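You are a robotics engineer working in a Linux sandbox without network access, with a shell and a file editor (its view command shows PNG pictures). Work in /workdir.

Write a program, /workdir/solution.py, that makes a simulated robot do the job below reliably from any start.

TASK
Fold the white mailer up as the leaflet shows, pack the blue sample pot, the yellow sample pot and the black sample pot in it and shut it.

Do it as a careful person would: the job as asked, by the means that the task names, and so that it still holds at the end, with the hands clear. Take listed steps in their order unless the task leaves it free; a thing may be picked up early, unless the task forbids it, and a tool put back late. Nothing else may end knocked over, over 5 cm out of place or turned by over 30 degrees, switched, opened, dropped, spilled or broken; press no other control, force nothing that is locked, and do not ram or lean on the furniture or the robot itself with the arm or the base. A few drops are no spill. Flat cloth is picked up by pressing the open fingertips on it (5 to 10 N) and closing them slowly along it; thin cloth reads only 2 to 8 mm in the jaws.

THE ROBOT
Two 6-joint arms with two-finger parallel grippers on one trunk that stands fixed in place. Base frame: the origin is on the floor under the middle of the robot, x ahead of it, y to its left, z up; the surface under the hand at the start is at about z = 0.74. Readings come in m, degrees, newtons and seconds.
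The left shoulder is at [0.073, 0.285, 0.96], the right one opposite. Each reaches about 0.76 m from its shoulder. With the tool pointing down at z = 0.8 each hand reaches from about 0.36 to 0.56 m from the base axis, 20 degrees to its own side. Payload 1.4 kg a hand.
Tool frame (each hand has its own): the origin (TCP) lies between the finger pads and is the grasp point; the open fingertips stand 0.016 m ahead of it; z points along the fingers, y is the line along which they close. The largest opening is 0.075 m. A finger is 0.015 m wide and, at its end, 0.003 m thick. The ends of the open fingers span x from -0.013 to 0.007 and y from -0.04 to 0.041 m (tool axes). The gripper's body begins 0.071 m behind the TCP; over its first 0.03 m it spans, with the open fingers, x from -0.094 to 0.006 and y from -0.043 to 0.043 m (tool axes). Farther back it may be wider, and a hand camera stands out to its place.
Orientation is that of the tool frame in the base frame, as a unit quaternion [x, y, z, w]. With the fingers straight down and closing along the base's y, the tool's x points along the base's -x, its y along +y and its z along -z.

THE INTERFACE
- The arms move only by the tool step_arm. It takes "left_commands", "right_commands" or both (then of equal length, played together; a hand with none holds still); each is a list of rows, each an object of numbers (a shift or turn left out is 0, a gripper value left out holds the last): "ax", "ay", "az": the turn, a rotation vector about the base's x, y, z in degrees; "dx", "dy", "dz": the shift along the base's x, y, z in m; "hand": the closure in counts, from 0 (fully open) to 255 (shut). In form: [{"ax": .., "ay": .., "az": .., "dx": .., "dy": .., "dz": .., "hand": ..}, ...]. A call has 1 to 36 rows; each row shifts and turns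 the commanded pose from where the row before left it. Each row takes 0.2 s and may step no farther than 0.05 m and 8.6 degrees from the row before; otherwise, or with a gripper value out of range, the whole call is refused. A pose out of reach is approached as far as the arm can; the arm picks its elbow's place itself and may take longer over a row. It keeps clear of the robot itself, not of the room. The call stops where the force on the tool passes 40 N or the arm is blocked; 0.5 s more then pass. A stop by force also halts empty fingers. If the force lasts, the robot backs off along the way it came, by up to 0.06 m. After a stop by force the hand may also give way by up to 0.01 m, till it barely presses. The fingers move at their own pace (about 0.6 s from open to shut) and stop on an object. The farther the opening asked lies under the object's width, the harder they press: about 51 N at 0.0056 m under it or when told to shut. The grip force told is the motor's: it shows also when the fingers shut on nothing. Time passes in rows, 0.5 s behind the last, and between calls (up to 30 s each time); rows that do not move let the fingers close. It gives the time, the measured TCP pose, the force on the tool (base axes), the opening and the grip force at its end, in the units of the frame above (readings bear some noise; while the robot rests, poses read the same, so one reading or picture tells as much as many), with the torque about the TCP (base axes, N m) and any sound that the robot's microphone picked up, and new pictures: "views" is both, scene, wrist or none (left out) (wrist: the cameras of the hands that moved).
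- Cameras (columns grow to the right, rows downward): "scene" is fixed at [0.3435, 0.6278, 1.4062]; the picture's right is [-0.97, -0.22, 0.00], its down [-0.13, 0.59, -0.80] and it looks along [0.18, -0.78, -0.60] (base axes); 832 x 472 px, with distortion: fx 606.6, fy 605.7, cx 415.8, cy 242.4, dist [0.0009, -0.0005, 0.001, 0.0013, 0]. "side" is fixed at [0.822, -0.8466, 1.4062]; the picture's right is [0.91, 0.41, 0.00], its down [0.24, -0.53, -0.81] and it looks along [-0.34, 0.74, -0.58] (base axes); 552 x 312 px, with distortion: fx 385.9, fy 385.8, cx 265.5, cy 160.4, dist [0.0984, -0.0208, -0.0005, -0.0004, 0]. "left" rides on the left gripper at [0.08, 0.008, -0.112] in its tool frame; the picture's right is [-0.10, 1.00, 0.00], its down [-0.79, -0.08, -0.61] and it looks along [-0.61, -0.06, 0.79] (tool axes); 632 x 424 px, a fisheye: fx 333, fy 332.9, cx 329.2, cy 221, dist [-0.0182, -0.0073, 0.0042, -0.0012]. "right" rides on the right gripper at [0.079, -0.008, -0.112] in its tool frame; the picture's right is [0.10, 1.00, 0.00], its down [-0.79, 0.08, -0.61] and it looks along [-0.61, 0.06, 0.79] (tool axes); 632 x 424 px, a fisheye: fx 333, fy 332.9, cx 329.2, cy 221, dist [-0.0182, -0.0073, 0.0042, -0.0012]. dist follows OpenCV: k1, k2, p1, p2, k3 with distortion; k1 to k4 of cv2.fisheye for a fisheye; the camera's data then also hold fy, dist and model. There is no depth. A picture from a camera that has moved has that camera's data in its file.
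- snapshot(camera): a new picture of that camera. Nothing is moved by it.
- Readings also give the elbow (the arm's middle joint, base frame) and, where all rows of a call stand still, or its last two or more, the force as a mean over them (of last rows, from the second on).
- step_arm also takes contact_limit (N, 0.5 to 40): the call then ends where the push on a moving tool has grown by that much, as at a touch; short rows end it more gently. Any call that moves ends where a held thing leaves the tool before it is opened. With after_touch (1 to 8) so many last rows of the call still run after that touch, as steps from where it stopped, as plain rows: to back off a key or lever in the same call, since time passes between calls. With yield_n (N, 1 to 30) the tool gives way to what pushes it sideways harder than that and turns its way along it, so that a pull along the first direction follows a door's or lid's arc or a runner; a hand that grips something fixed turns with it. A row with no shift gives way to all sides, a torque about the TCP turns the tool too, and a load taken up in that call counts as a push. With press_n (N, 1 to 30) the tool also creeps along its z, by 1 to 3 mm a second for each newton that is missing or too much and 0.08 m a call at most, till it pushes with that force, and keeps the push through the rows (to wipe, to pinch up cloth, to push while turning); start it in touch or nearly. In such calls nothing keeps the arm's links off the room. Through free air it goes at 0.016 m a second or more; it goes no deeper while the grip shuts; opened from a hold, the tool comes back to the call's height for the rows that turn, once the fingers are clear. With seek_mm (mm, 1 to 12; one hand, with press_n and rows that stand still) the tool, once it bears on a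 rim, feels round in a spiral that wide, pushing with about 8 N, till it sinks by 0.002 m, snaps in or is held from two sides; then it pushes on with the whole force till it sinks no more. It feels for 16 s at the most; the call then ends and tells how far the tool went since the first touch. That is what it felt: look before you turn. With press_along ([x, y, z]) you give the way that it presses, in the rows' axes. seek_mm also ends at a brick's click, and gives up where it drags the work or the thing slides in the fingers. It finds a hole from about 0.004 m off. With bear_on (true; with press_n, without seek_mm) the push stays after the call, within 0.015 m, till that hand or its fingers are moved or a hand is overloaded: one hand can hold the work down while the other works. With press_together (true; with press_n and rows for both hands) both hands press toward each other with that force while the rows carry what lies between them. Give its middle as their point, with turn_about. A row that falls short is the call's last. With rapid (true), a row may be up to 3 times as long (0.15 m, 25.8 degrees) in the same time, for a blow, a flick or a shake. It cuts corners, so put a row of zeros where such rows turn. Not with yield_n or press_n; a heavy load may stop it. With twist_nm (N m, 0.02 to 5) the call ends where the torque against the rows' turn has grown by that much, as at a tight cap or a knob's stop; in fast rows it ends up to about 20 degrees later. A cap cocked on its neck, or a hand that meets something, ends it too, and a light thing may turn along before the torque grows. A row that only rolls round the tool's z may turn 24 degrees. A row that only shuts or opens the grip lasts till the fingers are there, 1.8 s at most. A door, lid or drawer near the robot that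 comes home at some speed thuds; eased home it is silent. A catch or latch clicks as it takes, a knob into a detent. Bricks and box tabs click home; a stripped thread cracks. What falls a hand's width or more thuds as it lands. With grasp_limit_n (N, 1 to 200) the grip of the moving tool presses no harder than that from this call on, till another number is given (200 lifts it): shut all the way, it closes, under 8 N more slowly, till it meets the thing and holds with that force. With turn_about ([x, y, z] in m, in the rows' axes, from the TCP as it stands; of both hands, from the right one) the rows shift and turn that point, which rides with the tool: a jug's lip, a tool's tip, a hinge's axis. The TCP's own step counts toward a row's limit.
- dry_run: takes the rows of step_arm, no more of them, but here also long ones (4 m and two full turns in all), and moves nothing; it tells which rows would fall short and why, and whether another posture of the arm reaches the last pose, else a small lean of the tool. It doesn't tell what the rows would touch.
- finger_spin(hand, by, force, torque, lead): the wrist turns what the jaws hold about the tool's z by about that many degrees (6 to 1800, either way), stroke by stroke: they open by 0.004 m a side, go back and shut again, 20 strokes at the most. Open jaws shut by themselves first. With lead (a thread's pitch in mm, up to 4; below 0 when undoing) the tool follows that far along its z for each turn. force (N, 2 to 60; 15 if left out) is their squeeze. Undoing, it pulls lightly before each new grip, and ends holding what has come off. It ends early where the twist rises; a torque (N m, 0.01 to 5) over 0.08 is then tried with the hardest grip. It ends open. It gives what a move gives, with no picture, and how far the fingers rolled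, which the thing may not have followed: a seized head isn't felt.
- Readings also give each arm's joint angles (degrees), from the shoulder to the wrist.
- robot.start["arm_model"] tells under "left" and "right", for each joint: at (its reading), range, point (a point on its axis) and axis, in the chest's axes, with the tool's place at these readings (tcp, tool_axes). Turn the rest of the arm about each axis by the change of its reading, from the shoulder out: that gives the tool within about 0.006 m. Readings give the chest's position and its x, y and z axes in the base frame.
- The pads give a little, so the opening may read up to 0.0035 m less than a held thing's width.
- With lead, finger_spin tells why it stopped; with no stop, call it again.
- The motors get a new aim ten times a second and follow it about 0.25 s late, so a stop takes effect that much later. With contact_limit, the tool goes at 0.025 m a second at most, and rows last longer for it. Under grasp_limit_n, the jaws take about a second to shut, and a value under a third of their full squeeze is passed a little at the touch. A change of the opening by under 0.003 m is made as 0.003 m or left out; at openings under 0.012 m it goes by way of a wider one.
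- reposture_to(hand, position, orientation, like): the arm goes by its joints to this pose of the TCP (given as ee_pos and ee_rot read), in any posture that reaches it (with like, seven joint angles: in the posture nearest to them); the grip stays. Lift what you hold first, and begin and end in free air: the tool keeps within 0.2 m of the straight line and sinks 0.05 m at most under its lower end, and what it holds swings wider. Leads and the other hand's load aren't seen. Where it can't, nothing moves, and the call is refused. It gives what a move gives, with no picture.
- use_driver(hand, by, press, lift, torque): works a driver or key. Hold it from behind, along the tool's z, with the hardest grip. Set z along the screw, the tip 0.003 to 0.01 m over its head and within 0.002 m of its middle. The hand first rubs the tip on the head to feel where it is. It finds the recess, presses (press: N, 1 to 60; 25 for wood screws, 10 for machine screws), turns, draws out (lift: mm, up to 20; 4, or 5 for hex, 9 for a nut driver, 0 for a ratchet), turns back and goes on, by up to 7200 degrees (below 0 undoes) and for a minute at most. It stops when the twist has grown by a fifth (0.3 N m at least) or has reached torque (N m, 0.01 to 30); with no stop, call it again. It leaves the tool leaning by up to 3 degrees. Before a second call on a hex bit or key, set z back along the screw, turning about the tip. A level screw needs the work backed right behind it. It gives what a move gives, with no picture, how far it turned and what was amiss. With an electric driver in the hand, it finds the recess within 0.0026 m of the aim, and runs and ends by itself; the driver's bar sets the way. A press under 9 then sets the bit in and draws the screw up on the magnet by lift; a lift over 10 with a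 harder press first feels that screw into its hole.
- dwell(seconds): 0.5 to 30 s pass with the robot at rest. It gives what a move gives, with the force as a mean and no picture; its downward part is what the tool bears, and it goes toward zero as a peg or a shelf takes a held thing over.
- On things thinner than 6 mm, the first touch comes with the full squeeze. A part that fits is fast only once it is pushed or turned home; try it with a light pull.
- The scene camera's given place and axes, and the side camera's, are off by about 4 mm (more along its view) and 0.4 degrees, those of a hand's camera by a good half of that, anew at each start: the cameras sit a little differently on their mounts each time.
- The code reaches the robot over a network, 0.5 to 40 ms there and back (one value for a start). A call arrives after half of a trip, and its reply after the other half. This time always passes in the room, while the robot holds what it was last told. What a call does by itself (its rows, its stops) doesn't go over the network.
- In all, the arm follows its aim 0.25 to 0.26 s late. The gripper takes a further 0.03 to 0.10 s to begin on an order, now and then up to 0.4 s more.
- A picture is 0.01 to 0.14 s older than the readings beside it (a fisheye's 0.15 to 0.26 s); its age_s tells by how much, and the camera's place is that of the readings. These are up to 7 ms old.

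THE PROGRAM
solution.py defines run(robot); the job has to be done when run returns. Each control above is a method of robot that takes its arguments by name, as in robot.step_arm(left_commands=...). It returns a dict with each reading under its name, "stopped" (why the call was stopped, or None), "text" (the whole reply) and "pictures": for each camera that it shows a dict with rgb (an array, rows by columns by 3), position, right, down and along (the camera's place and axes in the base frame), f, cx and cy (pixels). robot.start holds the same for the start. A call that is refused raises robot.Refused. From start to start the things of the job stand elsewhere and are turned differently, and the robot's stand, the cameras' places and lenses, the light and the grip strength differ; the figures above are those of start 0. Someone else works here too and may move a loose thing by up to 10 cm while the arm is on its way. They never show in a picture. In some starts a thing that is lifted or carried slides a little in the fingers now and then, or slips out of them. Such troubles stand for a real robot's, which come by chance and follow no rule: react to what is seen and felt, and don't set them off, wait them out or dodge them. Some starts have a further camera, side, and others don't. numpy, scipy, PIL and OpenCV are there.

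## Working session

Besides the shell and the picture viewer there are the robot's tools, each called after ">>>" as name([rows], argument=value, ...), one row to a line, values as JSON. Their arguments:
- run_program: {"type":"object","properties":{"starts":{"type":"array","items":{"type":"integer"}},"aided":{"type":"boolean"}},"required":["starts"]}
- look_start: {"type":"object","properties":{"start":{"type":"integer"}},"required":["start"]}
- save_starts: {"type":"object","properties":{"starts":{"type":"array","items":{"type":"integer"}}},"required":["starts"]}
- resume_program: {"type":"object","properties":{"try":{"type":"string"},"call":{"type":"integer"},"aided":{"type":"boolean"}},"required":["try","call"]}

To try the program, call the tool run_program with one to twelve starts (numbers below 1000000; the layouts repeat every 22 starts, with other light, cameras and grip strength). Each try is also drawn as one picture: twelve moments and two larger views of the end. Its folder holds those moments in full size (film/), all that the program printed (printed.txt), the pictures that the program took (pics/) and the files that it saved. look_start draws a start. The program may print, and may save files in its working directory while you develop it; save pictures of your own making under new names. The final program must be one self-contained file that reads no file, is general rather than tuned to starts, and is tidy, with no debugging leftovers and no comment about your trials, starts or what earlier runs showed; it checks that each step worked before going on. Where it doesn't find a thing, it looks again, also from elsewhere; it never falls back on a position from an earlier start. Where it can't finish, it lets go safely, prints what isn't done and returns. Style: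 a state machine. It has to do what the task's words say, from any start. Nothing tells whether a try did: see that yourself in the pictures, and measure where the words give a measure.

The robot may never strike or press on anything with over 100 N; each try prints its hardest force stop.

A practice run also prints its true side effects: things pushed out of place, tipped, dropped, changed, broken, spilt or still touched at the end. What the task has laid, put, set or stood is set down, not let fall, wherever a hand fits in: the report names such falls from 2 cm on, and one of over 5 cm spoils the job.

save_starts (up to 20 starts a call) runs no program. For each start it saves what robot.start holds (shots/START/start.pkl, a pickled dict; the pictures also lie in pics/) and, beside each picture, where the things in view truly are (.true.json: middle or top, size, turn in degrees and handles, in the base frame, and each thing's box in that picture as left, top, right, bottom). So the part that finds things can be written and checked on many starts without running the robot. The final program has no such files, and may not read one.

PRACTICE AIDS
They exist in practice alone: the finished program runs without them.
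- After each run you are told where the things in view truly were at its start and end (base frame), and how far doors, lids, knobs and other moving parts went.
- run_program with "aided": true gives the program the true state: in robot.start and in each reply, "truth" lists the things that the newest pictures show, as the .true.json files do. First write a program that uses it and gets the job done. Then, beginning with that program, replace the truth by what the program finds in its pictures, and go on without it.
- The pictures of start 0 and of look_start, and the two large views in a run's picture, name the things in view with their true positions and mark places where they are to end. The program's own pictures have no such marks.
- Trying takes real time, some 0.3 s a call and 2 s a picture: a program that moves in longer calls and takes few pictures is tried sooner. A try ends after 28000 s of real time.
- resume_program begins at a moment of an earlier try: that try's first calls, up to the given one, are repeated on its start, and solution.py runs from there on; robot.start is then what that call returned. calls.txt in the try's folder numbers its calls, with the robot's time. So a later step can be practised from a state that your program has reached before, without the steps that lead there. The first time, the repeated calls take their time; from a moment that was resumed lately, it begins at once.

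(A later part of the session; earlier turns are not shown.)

```bash
cd /workdir; ls; wc -l src/*.py dev/hooks.py dev/mk.py solution.py; cat dev/mk.py; cat dev/hooks.py
```

```text
dev
pics
runs
shots
solution.py
src
start0
   246 src/p1_geometry.py
   253 src/p2_vision.py
   246 src/p3_robot.py
   848 src/p4_job.py
   109 dev/hooks.py
    11 dev/mk.py
  1704 solution.py
  3417 total
#!/usr/bin/env python3
"mk.py [-r run:call] [-s stop,states] [-w watch,states] [-c cams] [-k keys] [-p patch.py] | final"
import argparse,glob
a=argparse.ArgumentParser(); a.add_argument('final',nargs='?')
for k in 'rswckp': a.add_argument('-'+k,default='')
a=a.parse_args(); s=''.join(open(f).read() for f in sorted(glob.glob('/workdir/src/p*.py')))
if not a.final:
    L=lambda x:[v for v in x.split(',') if v]; r=None
    if a.r: n,c=a.r.split(':'); r=(sorted(glob.glob(f'/workdir/runs/{n}*'))[-1].split('/')[-1],int(c)); print(r)
    s+=f'\nRESUME={r}; STOP={L(a.s)}; WATCH={L(a.w)}; WATCHCAM={L(a.c or "side")}; KEYS={L(a.k)}\n'+(open(a.p).read() if a.p else '')+open('/workdir/dev/hooks.py').read()
open('/workdir/solution.py','w').write(s)


# ================= development hooks
import pickle as _pk, sys as _sys, time as _time, traceback as _tb
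np.set_printoptions(precision=1,suppress=True,linewidth=200)
_ab=lambda k:''.join(w[0] for w in k.split()) if k!='left wing' and k!='right wing' else k[0]+'W'
_f=lambda v:'('+' '.join(f'{x:.0f}' for x in v)+')'
class _Spy:
    def __init__(s,robot,n=0): s.r=robot; s.n=n; s.start=robot.start; s.Refused=robot.Refused; s.T={}; s.t=0
    def __getattr__(s,k):
        def f(**kw):
            r=getattr(s.r,k)(**kw); s.n+=1; s.t=r.get("time_s") or s.t
            if k=='snapshot':
                for t in r.get('truth') or []: s.T[t['name'].replace('white mailer','').strip().replace('lid wing','wing')]=dict(t,n=s.n)
            return r
        return f
def _truth(spy,age=3):
    T=spy.T; 
    if '' not in T: return None
    m=T['']; c=np.array(m['centre'][:2]); a0=np.radians(m['yaw']+90); z=0
    for k,v in {'back wall':(61.5,0),'front wall':(-61.5,0),'left outer wall':(0,93.2),'right outer wall':(0,-93.2)}.items():
        if k in T and T[k]['n']>=m['n']-1: z+=complex(*(np.array(T[k]['pivot'][:2])-c))*np.conj(complex(*v))
    a=a0+0.5*np.angle(z*np.exp(-1j*a0)) if z else a0
    return Mailer(on_table(*c*1000,np.degrees(a)),{k:T[k]['now'] for k in HINGES if k in T})
_D=dict(shots=[],states={},job=None,gauge=None)
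def _w(f,name):
    def deco(g):
        old=getattr(f,name); setattr(f,name,lambda *a,**k:g(old,*a,**k))
    return deco
@_w(Bot,'picture')
def _(old,s,cam):
    p=old(s,cam); M=_truth(s.robot); j=_D['job']
    _D['shots'].append(dict(n=s.robot.n,cam=cam,state=j.state,lens=dict(p.lens,rgb=cv2.imencode('.jpg',p.lens['rgb'],[1,96,cv2.IMWRITE_JPEG_SAMPLING_FACTOR,cv2.IMWRITE_JPEG_SAMPLING_FACTOR_444])[1]),pose=(p.pose.p,p.pose.R),pivot=p.pivot,spread=p.spread,obstacles=p.obstacles,true=M and (M.pose.p,M.pose.R,M.angles),model=j.mailer and (j.mailer.pose.p,j.mailer.pose.R,j.mailer.angles),holding=set(j.holding),pots={k:t['centre'] for k,t in s.robot.T.items() if k.endswith('pot') and 'centre' in t}))
    return p
@_w(Bot,'send')
def _(old,s,rows,sq):
    old(s,rows,sq); j=_D['job']
    extra=[l[:70] for l in s.state['text'].split('\n') if l and not l.startswith(('stops so far','time_s','left_','right_','chest','left joints','right joints'))]
    B=(j.box if j.mailer else WORLD)
    print(f'   #{s.robot.n}',*[f'{h[0]}{_f(B.inv()@s.pose(h)@TIP)} e{_f(B.R.T@(s.reading(h).p-s.commands[h].p))} F{_f(B.R.T@s.state[h+"_ft_force"])} w{s.width(h):.1f}' for h in rows],*(['!']+extra if extra else []))
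    if j.state in WATCH and not _D.get('in'):
        for c in WATCHCAM: _peek(j,c)
        M=_truth(s.robot)
        if M: print('      true',_pose(M,j),s.robot.T['']['tilt'],{_ab(k):round(a) for k,a in M.angles.items() if _ab(k) in KEYS})
def _peek(j,c):
    sc=j.bot.scene
    if c=='side': j.bot.scene=None
    j.bot.picture(c); j.bot.scene=sc
def _pose(M,j):
    d=j.box.inv()@(_D['gauge'] or Frame())@M.pose; return np.r_[d.p[:2],d.yaw]
@_w(Job,'look')
def _(old,s,*a,**k):
    e=s.mailer; _D['in']=1
    try: P=old(s,*a,**k)
    finally: _D['in']=0
    M=_truth(s.bot.robot); d=e.pose.inv()@s.mailer.pose; m=s.mailer; _D['shots'][-1]['fit']=(m.pose.p,m.pose.R,m.angles)
    o=f'  #{s.bot.robot.n} look {_f([*m.pose.p[:2],m.pose.yaw])} moved{_f([*d.p[:2],d.yaw])} sup {support(P,m)[0]:.2f}/{len(P)}'
    ks=[h for h in HINGES if a and a[0] and h in a[0] or M and abs(M.angles[h]-m.angles[h])>5]
    if M: o+=f' err{_pose(M,s)}'
    print(o,' '.join(f'{_ab(h)} {m.angles[h]:.0f}'+(f'/{M.angles[h]:.0f}' if M else '') for h in ks)); return P
@_w(Job,'find_pots')
def _(old,s):
    old(s); T=s.bot.robot.T; G=_D['gauge'] or Frame()
    print(f'  #{s.bot.robot.n} pots far',s.table.far,*[f'{c}{_f(p)}'+(f'err{_f(p-(G@(np.array(T[c+" sample pot"]["centre"])*1000))[:2])}' if c+' sample pot' in T else '') for c,p in s.pots.items()])
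@_w(Arm,'learn')
def _(old,s,H,c,r):
    old(s,H,c,r); _D.setdefault('cal',[]).append(f'{np.linalg.norm(c[:3]):.0f}/{np.degrees(np.linalg.norm(c[3:])):.1f}')
def _state(name):
    @_w(Job,name)
    def _(old,s):
        r=s.bot.robot; s.bot.robot=None; s.visits[s.state,s.hand]-=1; _D['states'][r.n]=_pk.dumps(_flat((s.__dict__,_D['gauge']))); s.bot.robot=r; s.visits[s.state,s.hand]+=1
        print(f'#{r.n} t={r.t:.0f} real={_time.time()-_D["t0"]:.0f} == {name} {s.hand}')
        if name in STOP: raise KeyboardInterrupt
        n=old(s)
        if name=='calibrate':
            print('  cal',*_D.pop('cal',[])); M=_truth(r)
            if M: _D['gauge']=s.box@M.pose.inv(); print('  gauge',_f((s.box.p-M.pose.p)[:2]))
        return n
def _flat(o):
    if isinstance(o,(Frame,Mailer,Table,Bot,Arm)): return {'__c':type(o).__name__,'d':_flat(o.__dict__)}
    if type(o) is dict: return {k:_flat(v) for k,v in o.items() if k not in('pictures','truth')}
    if type(o) in(list,tuple): return type(o)(map(_flat,o))
    return o
def _fat(o):
    if type(o) is dict and '__c' in o: x=object.__new__(globals()[o['__c']]); x.__dict__.update(_fat(o['d'])); return x
    if type(o) is dict: return {k:_fat(v) for k,v in o.items()}
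    if type(o) in(list,tuple): return type(o)(map(_fat,o))
    return o
_names=list(Job.__dict__); 
for _n in _names[_names.index('survey'):]:
    if callable(Job.__dict__[_n]) and not _n.startswith('_'): _state(_n)
def run(robot):
    so=_sys.stdout; _sys.stdout=open('log.txt','w',buffering=1); _D['t0']=_time.time()
    spy=_Spy(robot,RESUME[1] if RESUME else 0)
    if RESUME:
        st=_pk.load(open(f'/workdir/runs/{RESUME[0]}/states.pkl','rb')); _D['states']={k:v for k,v in st.items() if k<=RESUME[1]}
        d,_D['gauge']=_fat(_pk.loads(st[RESUME[1]])); job=object.__new__(Job); job.__dict__.update(d); job.bot.robot=spy
        if 'PATCH' in globals(): PATCH(job)
    else: job=Job(spy)
    _D['job']=job
    try:
        try: job.run(); print('DONE')
        except (Stuck,robot.Refused) as e: print('STUCK',job.state,e); job.let_go()
    except KeyboardInterrupt: pass
    except Exception: _tb.print_exc(file=_sys.stdout,limit=-4)
    finally:
        print(f'#{spy.n} t={spy.t:.0f} real={_time.time()-_D["t0"]:.0f} end')
        _pk.dump(_D['states'],open('states.pkl','wb')); _pk.dump(_D['shots'],open('shots2.pkl','wb')); _sys.stdout.close(); _sys.stdout=so
    print(*open('log.txt').read().split('\n')[-3:])
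```

```bash
cd /workdir; cat src/p1_geometry.py src/p2_vision.py
```

```text
"""Folds a flat mailer, packs three sample pots in it and shuts it.

Lengths are in mm, angles in degrees and forces in N. The mailer's frame lies in the middle of
its base, with x toward the lid, y to the left and z up from the table.
"""
import re
from collections import Counter, namedtuple

import cv2
import numpy as np
from scipy.linalg import block_diag
from scipy.ndimage import gaussian_filter, map_coordinates
from scipy.spatial.transform import Rotation

HANDS = ('left', 'right')
SIDE = {'left': 1, 'right': -1}
OTHER = {'left': 'right', 'right': 'left'}
POTS = ('blue', 'yellow', 'black')
TABLE = 740.0
TIP = np.array([-1.5, 0.0, 17.0])  # the fingertips, in the tool's frame
OPEN = 75.0
POT_HEIGHT = 24.0


class Stuck(Exception):
    """The job can't go on."""


# ---------------------------------------------------------------- geometry

def rot(vector):
    """The matrix of a rotation vector in radians."""
    return cv2.Rodrigues(np.asarray(vector, float))[0]


def rotvec(matrix):
    return Rotation.from_matrix(matrix).as_rotvec()


def rx(angle):
    return rot([np.radians(angle), 0, 0])


def ry(angle):
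    return rot([0, np.radians(angle), 0])


def rz(angle):
    return rot([0, 0, np.radians(angle)])


def polar(angle, radius=1.0):
    return radius * np.array([np.cos(np.radians(angle)), np.sin(np.radians(angle))])


def wrap(angle):
    return (angle + 180) % 360 - 180


def unit(vectors):
    return vectors / (np.linalg.norm(vectors, axis=-1, keepdims=True) + 1e-12)


def tool(heading, pitch=0, roll=0):
    """Fingers down, then swung toward the heading by pitch and to the left of it by roll."""
    return rz(heading) @ rx(roll) @ ry(-pitch) @ np.diag([-1.0, 1.0, -1.0])


class Frame:
    """A place p and axes R; frame @ other composes frames or maps points."""

    def __init__(self, p=(0, 0, 0), R=np.eye(3)):
        self.p = np.array(p, float)
        self.R = R

    def __matmul__(self, other):
        if isinstance(other, Frame):
            return Frame(self @ other.p, self.R @ other.R)
        return np.asarray(other, float) @ self.R.T + self.p

    def inv(self):
        return Frame(-self.R.T @ self.p, self.R.T)

    @property
    def yaw(self):
        return np.degrees(np.arctan2(-self.R[0, 1], self.R[1, 1]))

    def nudged(self, twist, pivot=None):
        """Shifted by twist[:3] and turned by twist[3:] (radians) about the pivot."""
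        pivot = self.p if pivot is None else pivot
        turn = rot(twist[3:])
        return Frame(pivot + twist[:3] + turn @ (self.p - pivot), turn @ self.R)

    def twist_to(self, other):
        return np.r_[other.p - self.p, rotvec(other.R @ self.R.T)]

    def toward(self, other, share, pivot=(0, 0, 0)):
        """Part of the way to another frame, with the local point pivot going straight."""
        start = self @ pivot
        twist = np.r_[other @ pivot - start, rotvec(other.R @ self.R.T)]
        return self.nudged(share * twist, start)


def on_table(x, y, yaw):
    return Frame((x, y, TABLE), rz(yaw))


WORLD = on_table(0, 0, 0)


# ---------------------------------------------------------------- the mailer

Panel = namedtuple('Panel', 'parent pivot axis outline normals')
CARD = 3.0


def make_panels():
    """The flat blank: each panel with its hinge and its counter-clockwise outline."""
    panels = {}

    def add(name, parent, pivot, axis, outline):
        outline = cv2.convexHull(np.array(outline, np.float32))[:, 0].astype(float)
        normals = unit(np.roll(outline, -1, 0) - outline) @ [[0, -1], [1, 0]]
        panels[name] = Panel(parent, np.r_[pivot, CARD / 2], np.r_[axis, 0.0], outline, normals)

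    def mirrored(points, sx, sy):
        return [(sx * x, sy * y) for x, y in points]

    def rectangle(x0, x1, y0, y1):
        return [(x0, y0), (x1, y0), (x1, y1), (x0, y1)]

    tuck = [(244, 76.7), (280, 76.7), (289, 75), (296, 70), (300, 63), (300.7, 56)]
    ear = [(64.8, 90), (122.6, 90), (120.4, 122), (107.7, 146), (68.5, 146), (64.8, 142)]
    wing = [(127, 82), (237.5, 82), (218.7, 134.6), (178, 134.6), (150, 117), (140, 108),
            (134, 100), (129, 90)]
    inner = [(-59.2, 163.1), (59.2, 163.1), (56.3, 223), (-56.3, 223)]
    add('base', None, (0, 0), (0, 0), rectangle(-61.5, 61.5, -93.2, 93.2))
    add('front wall', 'base', (-61.5, 0), (0, 1), rectangle(-124.3, -61.5, -90, 90))
    add('back wall', 'base', (61.5, 0), (0, -1), rectangle(61.5, 124.5, -90, 90))
    add('lid', 'back wall', (124.5, 0), (0, -1), rectangle(124.5, 244, -82, 82))
    add('tuck flap', 'lid', (244, 0), (0, -1), tuck + mirrored(tuck, 1, -1))
    for side, m in SIDE.items():
        add(side + ' front ear', 'front wall', (0, 90 * m), (m, 0), mirrored(ear, -1, m))
        add(side + ' back ear', 'back wall', (0, 90 * m), (m, 0), mirrored(ear, 1, m))
        add(side + ' wing', 'lid', (0, 82 * m), (m, 0), mirrored(wing, 1, m))
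        add(side + ' outer wall', 'base', (0, 93.2 * m), (m, 0),
            rectangle(-63, 63, 93.2 * m, 156.2 * m))
        add(side + ' wall top', side + ' outer wall', (0, 156.2 * m), (m, 0),
            rectangle(-59.2, 59.2, 156.2 * m, 163.1 * m))
        add(side + ' inner wall', side + ' wall top', (0, 163.1 * m), (m, 0),
            mirrored(inner, 1, m))
    return panels


PANELS = make_panels()
HINGES = list(PANELS)[1:]
OUTLINE = np.vstack([np.c_[p.outline, np.zeros(len(p.outline))] for p in PANELS.values()])


def within(panel, points, margin=0.0):
    """Which points of the flat blank lie on the panel, grown by the margin."""
    reach = (panel.outline * panel.normals).sum(1) + margin
    return (points[..., :2] @ panel.normals.T <= reach).all(-1)


def chain(name):
    """The hinges between a panel and the base."""
    return [] if name == 'base' else [name] + chain(PANELS[name].parent)


def outline_samples(name, spacing=5.0):
    """Points round a panel, their outward normals, and the panel across each (or '')."""
    panel = PANELS[name]
    points, normals = [], []
    for a, b, normal in zip(panel.outline, np.roll(panel.outline, -1, 0), panel.normals):
        count = int(np.linalg.norm(b - a) / spacing)
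        for i in range(count):
            points.append(np.r_[a + (b - a) * (i + 0.5) / count, CARD / 2])
            normals.append(np.r_[normal, 0])
    points, normals = np.array(points), np.array(normals)
    across = np.full(len(points), '', object)
    for other in PANELS:
        if other != name:
            across[within(PANELS[other], points + 0.5 * normals)] = other
    return points, normals, across


SAMPLES = {name: outline_samples(name) for name in PANELS}
CARRIES = np.array([[hinge in chain(name) for hinge in HINGES] for name in PANELS])


class Mailer:
    """Where the mailer's base lies and how far each hinge is folded."""

    def __init__(self, pose, angles=None):
        self.pose = pose
        self.angles = dict.fromkeys(HINGES, 0.0) | (angles or {})

    def changed(self, pose=None, angles=None):
        return Mailer(pose or self.pose, self.angles | (angles or {}))

    def frames(self):
        """For each panel, the map from the flat blank to the room."""
        frames = {'base': self.pose}
        for name in HINGES:
            panel = PANELS[name]
            turn = rot(panel.axis * np.radians(self.angles[name]))
            frames[name] = frames[panel.parent] @ Frame(panel.pivot - turn @ panel.pivot, turn)
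        return frames

    def hides(self, points, eye):
        """Which points the card hides from the eye."""
        hidden = np.zeros(len(points), bool)
        distance = np.linalg.norm(points - eye, axis=1)
        for name, frame in self.frames().items():
            inverse = frame.inv()
            a, b = inverse @ points, inverse @ eye
            share = (CARD / 2 - a[:, 2]) / (b[2] - a[:, 2] + 1e-9)
            crosses = (share * distance > 4) & (share < 1) & (abs(a[:, 2] - CARD / 2) > 1.6)
            hidden |= crosses & within(PANELS[name], a + share[:, None] * (b - a), 1.5)
        return hidden

    def edges(self, eye, below='base'):
        """The outlines that an eye sees: points, outward normals, tangents and panel numbers."""
        frames = self.frames()
        facing = {name: unit(eye - frame @ SAMPLES[name][0].mean(0)) @ frame.R[:, 2]
                  for name, frame in frames.items()}
        parts = []
        for number, (name, frame) in enumerate(frames.items()):
            if below not in chain(name) + ['base']:
                continue
            points, normals, across = SAMPLES[name]
            rim = np.isin(across, [other for other in PANELS if facing[other] * facing[name] < 0])
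            keep = ((across == '') | rim) & (abs(facing[name]) > 0.12)
            points = frame @ (points + np.outer(~rim, [0, 0, np.sign(facing[name]) * CARD / 2]))
            normals = normals @ frame.R.T
            tangents = np.cross(frame.R[:, 2], normals)
            out = unit(np.cross(tangents, eye - points))
            out *= np.sign((out * normals).sum(1))[:, None]
            points = points + rim[:, None] * out * CARD / 2
            parts.append(np.c_[points, out, tangents, np.full(len(points), number)][keep])
        parts = np.vstack(parts)
        parts = parts[~self.hides(parts[:, :3], eye)]
        return parts[:, :3], parts[:, 3:6], parts[:, 6:9], parts[:, 9].astype(int)


# ---------------------------------------------------------------- vision

class Picture:
    """A white-balanced picture, with its camera's pose and how uncertain that is."""

    def __init__(self, data, pose, pivot, spread, obstacles):
        self.lens = data
        self.pose = self.believed = pose
        self.pivot, self.spread, self.obstacles = pivot, spread, obstacles
        rgb = gaussian_filter(data['rgb'].astype(np.float32), (0.7, 0.7, 0))
        low = rgb.min(-1)
        self.rgb = rgb / rgb[low >= np.percentile(low, 93)].mean(0)
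        low, high = self.rgb.min(-1), self.rgb.max(-1)
        self.white = np.maximum(low - 0.5 * (high - low), 0)
        self.blind = np.zeros(low.shape, np.uint8)
        if data['model'] == 'fisheye':
            self.blind = self.gripper_mask(high)

    @staticmethod
    def gripper_mask(brightness):
        """The dark things that reach the picture's border: the own fingers and the lens's rim."""
        dark = cv2.morphologyEx(np.uint8(brightness < 0.33), cv2.MORPH_OPEN, np.ones((5, 5)))
        labels = cv2.connectedComponents(dark)[1]
        border = np.unique(np.r_[labels[-1], labels[0, [0, -1]]])
        return cv2.dilate(np.uint8(np.isin(labels, border[border > 0])), np.ones((7, 7)))

    def project(self, points):
        x, y, z = np.moveaxis(self.pose.inv() @ points, -1, 0)
        lens, d = self.lens, self.lens['dist']
        if lens['model'] == 'fisheye':
            radius = np.hypot(x, y) + 1e-9
            angle = np.minimum(np.arctan2(radius, z), 1.5)
            scale = angle * np.polyval([d[3], d[2], d[1], d[0], 1], angle ** 2) / radius
            u, v = x * scale, y * scale
        else:
            x, y = x / np.maximum(z, 1), y / np.maximum(z, 1)
            r2 = np.minimum(x * x + y * y, 2)
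            scale = np.polyval([d[4], d[1], d[0], 1], r2)
            u = x * scale + 2 * d[2] * x * y + d[3] * (r2 + 2 * x * x)
            v = y * scale + 2 * d[3] * x * y + d[2] * (r2 + 2 * y * y)
        return np.stack([lens['f'] * u + lens['cx'], lens['fy'] * v + lens['cy']], -1)

    def read(self, layer, pixels):
        """A layer's values at the pixels; NaN where the camera is blind."""
        where = [pixels[..., 1], pixels[..., 0]]
        values = map_coordinates(layer, where, order=1, cval=np.nan)
        return np.where(map_coordinates(self.blind, where, order=0, cval=1), np.nan, values)

    def unblocked(self, points):
        """Which points no arm hides."""
        rays = points - self.pose.p
        length, rays = np.linalg.norm(rays, axis=-1), unit(rays)
        clear = np.ones(length.shape, bool)
        for centre, radius in self.obstacles:
            centre = centre - self.pose.p
            along = rays @ centre
            clear &= (along < 0) | (along > length) | (centre @ centre - along ** 2 > radius ** 2)
        return clear

    def profiles(self, mailer, below, reach):
        """Across each edge in view, how sharply white ends at offsets of up to reach."""
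        points, normals, tangents, panels = mailer.edges(self.pose.p, below)
        pixels = self.project(points)
        keep = self.unblocked(points) & np.isfinite(self.read(self.white, pixels))
        points, normals, tangents, panels, pixels = (
            a[keep] for a in (points, normals, tangents, panels, pixels))
        slopes = self.project(points[:, None] + np.eye(3)) - pixels[:, None]
        across = unit(np.einsum('nij,ni->nj', slopes, tangents)) @ [[0, -1], [1, 0]]
        gains = np.einsum('nij,nj->ni', slopes, across)
        sign = np.sign((gains * normals).sum(1))[:, None]
        across, gains = across * sign, gains * sign
        scale = np.linalg.norm(gains, axis=1)
        limit = np.clip(reach * scale, 1.5, 60)
        count = int(2 * limit.max(initial=2)) + 3
        offsets = np.arange(-count, count + 1) / 2
        white = self.read(self.white, pixels[:, None] + offsets[:, None] * across[:, None])
        drop = (white[:, :-4] - white[:, 4:]) / (0.3 + white[:, :-4] + white[:, 4:])
        offsets = offsets[2:-2]
        drop[~np.isfinite(drop) | (white[:, :-4] < 0.25)] = 0
        drop *= 1 - 0.3 * np.minimum(abs(offsets) / limit[:, None], 1) ** 2
        drop[abs(offsets) > limit[:, None] + 0.5] = 0
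        return points, panels, gains, offsets, drop

    def measure(self, mailer, reach):
        """Edge points, their panels, pixels per mm of shift, and the offsets found (or NaN)."""
        points, panels, gains, offsets, drop = self.profiles(mailer, 'base', reach)
        best = np.clip(drop.argmax(1), 1, len(offsets) - 2)
        a, b, c = (drop[np.arange(len(best)), best + k] for k in (-1, 0, 1))
        found = offsets[best] + 0.25 * np.clip((a - c) / np.minimum(a - 2 * b + c, -1e-6), -1, 1)
        found[(b < 0.05) | (a <= 0) | (c <= 0)] = np.nan
        return points, panels, gains, found

    def evidence(self, mailer, below='base', reach=1.5):
        """For each edge point in view, from 0 to 1, how well the picture bears it out."""
        drop = self.profiles(mailer, below, reach)[-1]
        return np.clip((drop.max(1) - 0.02) / 0.08, 0, 1)


def support(pictures, mailer, below='base'):
    """The share of the edges in view that the pictures bear out, and their number."""
    evidence = np.concatenate([picture.evidence(mailer, below) for picture in pictures])
    return evidence.sum() / (len(evidence) + 1), len(evidence)


def refine(pictures, mailer, loose, slack, reaches):
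    """Fits the mailer's pose, its hinges and the cameras' poses to the edges in the pictures.

    loose is how far the pose may be off (shifts, then turns in radians), slack the same for the
    hinges, in degrees. Gives the mailer, each camera's correction and that one's covariance.
    """
    hinge_spread = np.radians([slack.get(name, 1.0) for name in HINGES])
    prior = np.linalg.inv(block_diag(np.diag(np.r_[loose, hinge_spread] ** 2),
                                     *[picture.spread for picture in pictures]))
    first = 6 + len(HINGES)
    total = np.zeros(len(prior))
    for picture in pictures:
        picture.pose = picture.believed
    for reach in reaches:
        frames = mailer.frames()
        pivots = np.array([frames[name] @ PANELS[name].pivot for name in HINGES])
        axes = np.array([frames[name].R @ PANELS[name].axis for name in HINGES])
        blocks = []
        for k, picture in enumerate(pictures):
            points, panels, gains, found = picture.measure(mailer, reach)
            rows = np.zeros((len(points), len(prior)))
            rows[:, :6] = np.c_[gains, np.cross(points - mailer.pose.p, gains)]
            swing = np.cross(axes, points[:, None] - pivots)
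            rows[:, 6:first] = np.einsum('nhi,ni->nh', swing, gains) * CARRIES[panels]
            rows[:, first + 6 * k:][:, :6] = -np.c_[gains, np.cross(points - picture.pivot, gains)]
            noise = np.hypot(0.4, 0.4 * np.linalg.norm(gains, axis=1))
            blocks.append((np.c_[rows, found] / noise[:, None])[np.isfinite(found)])
        rows, found = np.vstack(blocks)[:, :-1], np.vstack(blocks)[:, -1]
        step = np.zeros(len(prior))
        for width in np.geomspace(reach * 2, max(reach / 4, 1), 6):
            weights = 1 / (1 + ((found - rows @ step) / width) ** 2) / (8 * max(reach / 3, 1) ** 2)
            information = prior + rows.T @ (weights[:, None] * rows)
            step = np.linalg.solve(information, rows.T @ (weights * found) - prior @ total)
        total += step
        angles = {name: mailer.angles[name] + np.degrees(change)
                  for name, change in zip(HINGES, step[6:first])}
        mailer = Mailer(mailer.pose.nudged(step[:6]), angles)
        for picture, twist in zip(pictures, step[first:].reshape(-1, 6)):
            picture.pose = picture.pose.nudged(twist, picture.pivot)
    covariance = np.linalg.inv(information)
    return mailer, total[first:].reshape(-1, 6), [
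        covariance[k:k + 6, k:k + 6] for k in range(first, len(prior), 6)]


def scan(pictures, mailer, hinge, low, high):
    """The mailer with that hinge at the angle, from low to high, that fits the pictures best."""
    def score(candidate):
        return sum((picture.evidence(candidate, hinge) - 0.45).sum() for picture in pictures)

    return max((mailer.changed(angles={hinge: angle}) for angle in np.arange(low, high + 1, 3.0)),
               key=score)


def search(pictures, mailer, shift, turn, pitch):
    """The mailer moved to the best place on a grid of shifts and turns about its present one."""
    steps = np.arange(-(shift // pitch), shift // pitch + 1) * pitch
    shifts = np.array([(x, y, 0) for x in steps for y in steps])
    count = int(np.ceil(turn / (0.35 * pitch)))
    poses = [mailer.pose @ Frame(R=rz(angle)) for angle in np.linspace(-turn, turn, 2 * count + 1)]
    scores = np.zeros((len(poses), len(shifts)))
    for picture in pictures:
        for k, pose in enumerate(poses):
            points, normals = (a[::3] for a in mailer.changed(pose).edges(picture.pose.p)[:2])
            inside, outside = (
                picture.read(picture.white, picture.project(shifts[:, None] + points + away))
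                for away in (-0.6 * pitch * normals, 0.6 * pitch * normals))
            contrast = (inside - outside) / (0.3 + inside + outside)
            scores[k] += np.nansum(np.clip(contrast, -0.15, 0.15) - 0.03, 1)
    k, j = np.unravel_index(scores.argmax(), scores.shape)
    return mailer.changed(Frame(poses[k].p + shifts[j], poses[k].R))


def grid(x0, x1, y0, y1, pitch, height=0.0):
    x, y = np.meshgrid(np.arange(x0, x1, pitch), np.arange(y0, y1, pitch), indexing='ij')
    return np.dstack([x, y, np.full(x.shape, TABLE + height)])


def from_above(picture, points):
    """The colours at a grid of points, as red, green and blue layers; NaN where not in view."""
    pixels = picture.project(points)
    clear = picture.unblocked(points)
    return [np.where(clear, picture.read(picture.rgb[..., k], pixels), np.nan) for k in range(3)]


def ring_mean(layer, inner, outer, pitch):
    steps = np.arange(-(outer // pitch), outer // pitch + 1) * pitch
    radius = np.hypot(*np.meshgrid(steps, steps))
    kernel = np.float32((radius >= inner) & (radius <= outer))
    return cv2.filter2D(np.nan_to_num(layer).astype(np.float32), -1, kernel / kernel.sum())


def pot_scores(picture, points, pitch, colour):
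    """How much each point looks like the middle of that pot's cap: a label in a coloured ring."""
    red, green, blue = from_above(picture, points)
    high = np.maximum(np.maximum(red, green), blue)
    low = np.minimum(np.minimum(red, green), blue)
    tint = {'blue': 5 * (np.minimum(blue - red - 0.3 * high, blue - green - 0.05 * high)) / high,
            'yellow': 5 * (np.minimum(green - blue - 0.2 * high, red - green + 0.05)) / high,
            'black': np.minimum(6 * (0.42 - high), 25 * (0.07 - green + red))}[colour]
    tint = np.clip(tint, 0, 1)
    label = np.clip(4 * (low - 0.5 * (high - low) - 0.3), 0, 1)
    ring = ring_mean(tint, 16.5, 21, pitch) - ring_mean(tint, 32, 40, pitch)
    middle = ring_mean(label, 0, 15, pitch) - ring_mean(label, 16.5, 21, pitch)
    return np.maximum(ring, 0) * (0.35 + 0.65 * np.maximum(middle, 0))


def find_pot(pictures, colour, points, pitch, allowed=True):
    """The likeliest place of a pot among a grid of points, and its score from 0 to 1."""
    scores = np.array([pot_scores(picture, points, pitch, colour) for picture in pictures])
    scores = scores * allowed
    total = gaussian_filter(scores, (0, 6 / pitch, 6 / pitch)).sum(0)
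    near = np.linalg.norm(points - points.reshape(-1, 3)[total.argmax()], axis=-1) < 15
    best = max(scores * near, key=np.max)
    weights = np.maximum(best - 0.8 * best.max(), 0)[..., None] + 1e-12
    return (points * weights).sum((0, 1))[:2] / weights.sum(), best.max()


class Table:
    """The table top's extent, and where on it something else stands."""
    PITCH = 5.0
    POINTS = grid(100, 950, -700, 700, PITCH)

    def __init__(self, pictures, mailer, known):
        bare = np.zeros(self.POINTS.shape[:2], bool)
        for picture in pictures:
            red, green, blue = from_above(picture, self.POINTS)
            bare |= (green > 1.15 * red) & (green > 1.04 * blue) & (green > 0.15)
        bare = cv2.morphologyEx(np.uint8(bare), cv2.MORPH_OPEN, np.ones((3, 3)))
        if not bare.any():
            raise Stuck('the table was not found')
        extent = np.zeros_like(bare)
        flat = mailer.pose.inv() @ self.POINTS
        loose = np.any([within(panel, flat, 20) for panel in PANELS.values()], 0)
        for place in known:
            loose |= np.linalg.norm(self.POINTS[..., :2] - place, axis=-1) < 50
        labels = cv2.connectedComponents(np.uint8(bare | loose))[1]
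        top = bare & (labels == np.bincount(labels[bare > 0]).argmax())
        cv2.fillConvexPoly(extent, cv2.convexHull(cv2.findNonZero(top)), 1)
        free = cv2.morphologyEx(np.uint8(top | loose), cv2.MORPH_CLOSE, np.ones((7, 7)))
        self.inside = cv2.distanceTransform(extent, cv2.DIST_L2, 5) * self.PITCH
        self.room = cv2.distanceTransform(free & extent, cv2.DIST_L2, 5) * self.PITCH
        x, y = self.POINTS[..., 0], self.POINTS[..., 1]
        self.far = x[(free == 0) & (x > 550) & (abs(y) < 300)].min(initial=950)

    def value(self, layer, points):
        cells = (np.asarray(points)[..., :2] - self.POINTS[0, 0, :2]) / self.PITCH
        return map_coordinates(layer, np.moveaxis(cells, -1, 0), order=1)
```

```bash
cd /workdir; cat src/p3_robot.py
```

```text
# ---------------------------------------------------------------- the robot

JOINTS = [0, 1, 3, 4, 5, 6]
STIFFNESS = np.array([75e3, 75e3, 75e3, 11e3, 11e3, 10e3])  # of the joints, N mm per radian

Way = namedtuple('Way', 'pose jaws step force lever', defaults=(None,) * 5)


class Setback(Exception):
    """A step went wrong in a way that letting go and trying again may mend."""


def way(frame, point, axes, jaws=None, push=None, step=None, lever=TIP):
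    """The tool's point lever at a point of the frame, pressing with push; jaws is the opening."""
    axes = frame.R @ axes
    force = None if push is None else frame.R @ push
    return Way(Frame(frame @ point - axes @ lever, axes), jaws, step, force, lever)


def jaws(opening):
    return Way(jaws=opening)


PAUSE = Way()


class Arm:
    """An arm's kinematics, with a learnt linear model of how far the tool is off its readings."""
    SPREAD = np.r_[[0.025] * 6, [10] * 3, [0.015] * 3, [0.001] * 3, [0.003] * 6, [0.25] * 6,
                   [1] * 12, [2.5] * 3, [0.004] * 3]
    NOISE = np.diag([0.8] * 3 + [0.002] * 3) ** 2

    def __init__(self, start, hand):
        model = start['arm_model'][hand]
        chest = np.array(start['chest position'])
        self.zero = np.radians(model['at'])[JOINTS]
        self.low, self.high = np.radians(model['range'])[JOINTS].T
        self.points = 1000 * (chest + model['point'])[JOINTS]
        self.axes = unit(np.array(model['axis'])[JOINTS])
        self.tool = Frame(1000 * (chest + model['tcp']),
                          Rotation.from_matrix(np.transpose(model['tool_axes'])).as_matrix())
        self.forget()

    def forget(self):
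        self.errors = np.zeros(len(self.SPREAD))
        self.covariance = np.diag(self.SPREAD ** 2)

    def links(self, q):
        """The tool's pose, its Jacobian, and each joint's place and link frame."""
        link, places, links = Frame(), [], []
        for point, axis, angle in zip(self.points, self.axes, q - self.zero):
            places.append(link @ point)
            turn = rot(axis * angle)
            link = link @ Frame(point - turn @ point, turn)
            links.append(link)
        pose = link @ self.tool
        axes = np.array([link.R @ axis for link, axis in zip(links, self.axes)])
        return pose, np.vstack([np.cross(axes, pose.p - places).T, axes.T]), places, links

    def solve(self, pose, q=None):
        """Joint angles for a pose, and the degrees left to the joints' limits (or -1)."""
        q = self.zero if q is None else q
        weights = np.array([1, 1, 1, 200, 200, 200])
        for _ in range(50):
            now, jacobian = self.links(q)[:2]
            error, jacobian = weights * now.twist_to(pose), weights[:, None] * jacobian
            if np.linalg.norm(error) < 0.05:
                return q, np.degrees(np.minimum(q - self.low, self.high - q).min())
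            step = np.linalg.solve(jacobian.T @ jacobian + 100 * np.eye(6), jacobian.T @ error)
            q = np.clip(q + step / max(1, abs(step).max() / 0.4), self.low, self.high)
        return q, -1

    def effects(self, q, lag=np.zeros(6), camera=False):
        """The twist of the tool (or of its camera) per unit of each error in the model."""
        pose, jacobian, places, links = self.links(q)
        masses = [(1, 1.4, (places[1] + places[2]) / 2), (2, 1.0, (places[2] + places[3]) / 2),
                  (3, 0.8, places[4]), (5, 0.8, pose @ (-30, 0, -100))]
        torques = np.array([
            sum(jacobian[3:, j] @ np.cross(centre - places[j], [0, 0, -0.0098 * mass])
                for link, mass, centre in masses if j <= link) for j in range(6)])

        def shifts(axes):
            return np.vstack([axes, np.zeros((3, 3))])

        def turns(centre, axes):
            return np.vstack([np.cross(axes.T, pose.p - centre).T, axes])

        sag, play = jacobian * torques, jacobian * np.tanh(torques / 0.05)
        return np.hstack([jacobian, shifts(np.eye(3)), turns(places[0], np.eye(3)),
                          sag[:, 1:4] * [1, 1, 3], sag[:, 3:], play[:, 3:], jacobian * lag,
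                          *[shifts(link.R) for link in links[:4]], camera * shifts(pose.R),
                          camera * turns(pose @ (80, 0, -112), pose.R)])

    def true(self, reading, q, lag=np.zeros(6)):
        return reading.nudged(self.effects(q, lag) @ self.errors)

    def command_for(self, pose, q):
        """The reading at which the tool truly has the pose, and the joint angles there."""
        for _ in range(2):
            q = self.solve(pose.nudged(-self.effects(q) @ self.errors), q)[0]
        return pose.nudged(-self.effects(q) @ self.errors), q

    def loaded(self, target, q):
        """The pose to aim for so that the soft joints press with the waypoint's force."""
        if target.force is None:
            return target.pose
        jacobian = self.links(self.solve(target.pose, q)[0])[1]
        wrench = np.r_[target.force, np.cross(target.pose.R @ target.lever, target.force)]
        return target.pose.nudged(jacobian @ (jacobian.T @ wrench / STIFFNESS))

    def learn(self, effects, correction, remaining):
        """Takes in a camera's measured correction, and the covariance that remains of it."""
        spread = effects @ self.covariance @ effects.T + self.NOISE
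        gain = self.covariance @ effects.T @ np.linalg.inv(spread)
        self.errors = self.errors + gain @ correction
        self.covariance = self.covariance - gain @ (spread - remaining) @ gain.T


class Bot:
    """Moves the hands through true poses and takes pictures."""
    HAND_SHAPE = [((-8, 0, -8), 25), ((-30, 0, -45), 50), ((-42, 0, -100), 62),
                  ((-42, 0, -170), 55), ((85, 0, -120), 22)]

    def __init__(self, robot):
        self.robot = robot
        self.state = robot.start
        self.arms = {hand: Arm(robot.start, hand) for hand in HANDS}
        self.commands = {hand: self.reading(hand) for hand in HANDS}
        self.scene = None
        self.clicks = 0

    def reading(self, hand):
        return Frame(1000 * np.array(self.state[hand + '_ee_pos']),
                     Rotation.from_quat(self.state[hand + '_ee_rot']).as_matrix())

    def joints(self, hand):
        return np.radians(self.state[hand + '_joint angles'])[JOINTS]

    def width(self, hand):
        return 1000 * self.state[hand + '_gripper_width']

    def lag(self, hand):
        """How far each joint trails its command."""
        arm, q = self.arms[hand], self.joints(hand)
        lag = arm.solve(self.commands[hand], q)[0] - arm.solve(self.reading(hand), q)[0]
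        return np.clip(lag, -0.012, 0.012)

    def pose(self, hand):
        return self.arms[hand].true(self.reading(hand), self.joints(hand), self.lag(hand))

    def aim(self, hand):
        arm, command = self.arms[hand], self.commands[hand]
        return arm.true(command, arm.solve(command, self.joints(hand))[0])

    def reaches(self, hand, target, margin=8):
        return self.arms[hand].solve(target.pose, self.joints(hand))[1] > margin

    def rows(self, hand, ways, step, turn):
        """The commanded pose and the opening for each row along the waypoints."""
        arm, pose, q, rows = self.arms[hand], self.aim(hand), self.joints(hand), []
        for target in ways:
            end = pose if target.pose is None else arm.loaded(target, q)
            twist = pose.twist_to(end)
            count = int(np.ceil(max(np.linalg.norm(twist[:3]) / (target.step or step),
                                    np.degrees(np.linalg.norm(twist[3:])) / turn, 0.5) - 1e-3))
            for k in range(1, count + 1):
                command, q = arm.command_for(pose.nudged(twist * k / count), q)
                rows.append((command, target.jaws))
            pose = end
        return rows

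    def send(self, rows, squeeze):
        arguments = {} if squeeze is None else {'grasp_limit_n': squeeze}
        for hand in rows:
            arguments[hand + '_commands'] = commands = []
            for command, opening in rows[hand]:
                twist = self.commands[hand].twist_to(command)
                values = np.r_[twist[:3] / 1000, np.degrees(twist[3:])]
                commands.append(dict(zip(('dx', 'dy', 'dz', 'ax', 'ay', 'az'), values.tolist())))
                if opening is not None:
                    commands[-1]['hand'] = int(255 * (1 - min(opening, OPEN) / OPEN))
                self.commands[hand] = command
        self.state = self.robot.step_arm(**arguments)
        heard = re.findall(r'^heard.*', self.state['text'], re.M)
        self.clicks += sum(line.count('click') for line in heard)

    def both(self, ways, step=30, turn=7.5, squeeze=None):
        """Moves each hand through its waypoints, by steps of at most step and turn a row."""
        rows = {hand: self.rows(hand, ways[hand], step, turn) for hand in ways}
        count = max(map(len, rows.values()))
        rows = {hand: path + path[-1:] * (count - len(path)) for hand, path in rows.items()}
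        slips = 0
        while any(rows.values()):
            self.send({hand: path[:36] for hand, path in rows.items()}, squeeze)
            if not self.state['stopped']:
                rows = {hand: path[36:] for hand, path in rows.items()}
                continue
            held, self.commands = self.commands, {hand: self.reading(hand) for hand in HANDS}
            slips += 1
            if 'left the tool' not in self.state['text'] or slips > 4:
                raise Setback(self.state['stopped'])
            # A flap that moves in the fingers ends the call too: go on from where it stopped.
            count = len(next(iter(rows.values())))
            row = re.search(r'stopped in row (\d+)', self.state['text'])
            done = (int(row[1]) if row else min(count, 36)) - 1
            rows = {hand: rows.get(hand, [(held[hand], None)] * count)[done:] for hand in HANDS}
            rows = {hand: [(self.commands[hand].toward(path[0][0], share), None)
                           for share in (0.25, 0.5, 0.75)] + path for hand, path in rows.items()}

    def move(self, hand, *ways, **options):
        self.both({hand: ways}, **options)

    def grip(self, hand, squeeze):
        """Shuts the jaws with that force and gives the opening that is left."""
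        self.move(hand, jaws(0), squeeze=squeeze)
        return self.width(hand)

    def wait(self, seconds):
        self.state = self.robot.dwell(seconds=seconds)

    def spheres(self, hand):
        """Spheres that roughly fill a hand and its arm."""
        pose = self.pose(hand)
        places = self.arms[hand].links(self.joints(hand))[2]
        joints = [pose @ (-42, 0, -200), places[3], places[2] + [0, 0, 30], places[1]]
        return [(pose @ centre, radius) for centre, radius in self.HAND_SHAPE] + [
            (a + (b - a) * share, 55) for a, b in zip(joints, joints[1:])
            for share in (0.25, 0.5, 0.75, 1)]

    def camera_effects(self, hand):
        return self.arms[hand].effects(self.joints(hand), self.lag(hand), camera=True)

    def picture(self, camera):
        data = self.robot.snapshot(camera=camera)['pictures'][camera]
        axes = Rotation.from_matrix(np.transpose([data['right'], data['down'], data['along']]))
        pose = Frame(1000 * np.array(data['position']), axes.as_matrix())
        obstacles = [sphere for hand in HANDS if hand != camera for sphere in self.spheres(hand)]
        if camera not in HANDS:
            pose, spread = self.scene or (pose, np.diag([6] * 3 + [0.008] * 3) ** 2)
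            return Picture(data, pose, pose.p, spread, obstacles)
        arm, effects, tcp = self.arms[camera], self.camera_effects(camera), self.reading(camera).p
        twist = effects @ arm.errors
        spread = effects @ arm.covariance @ effects.T + arm.NOISE
        return Picture(data, pose.nudged(twist, tcp), tcp + twist[:3], spread, obstacles)
```

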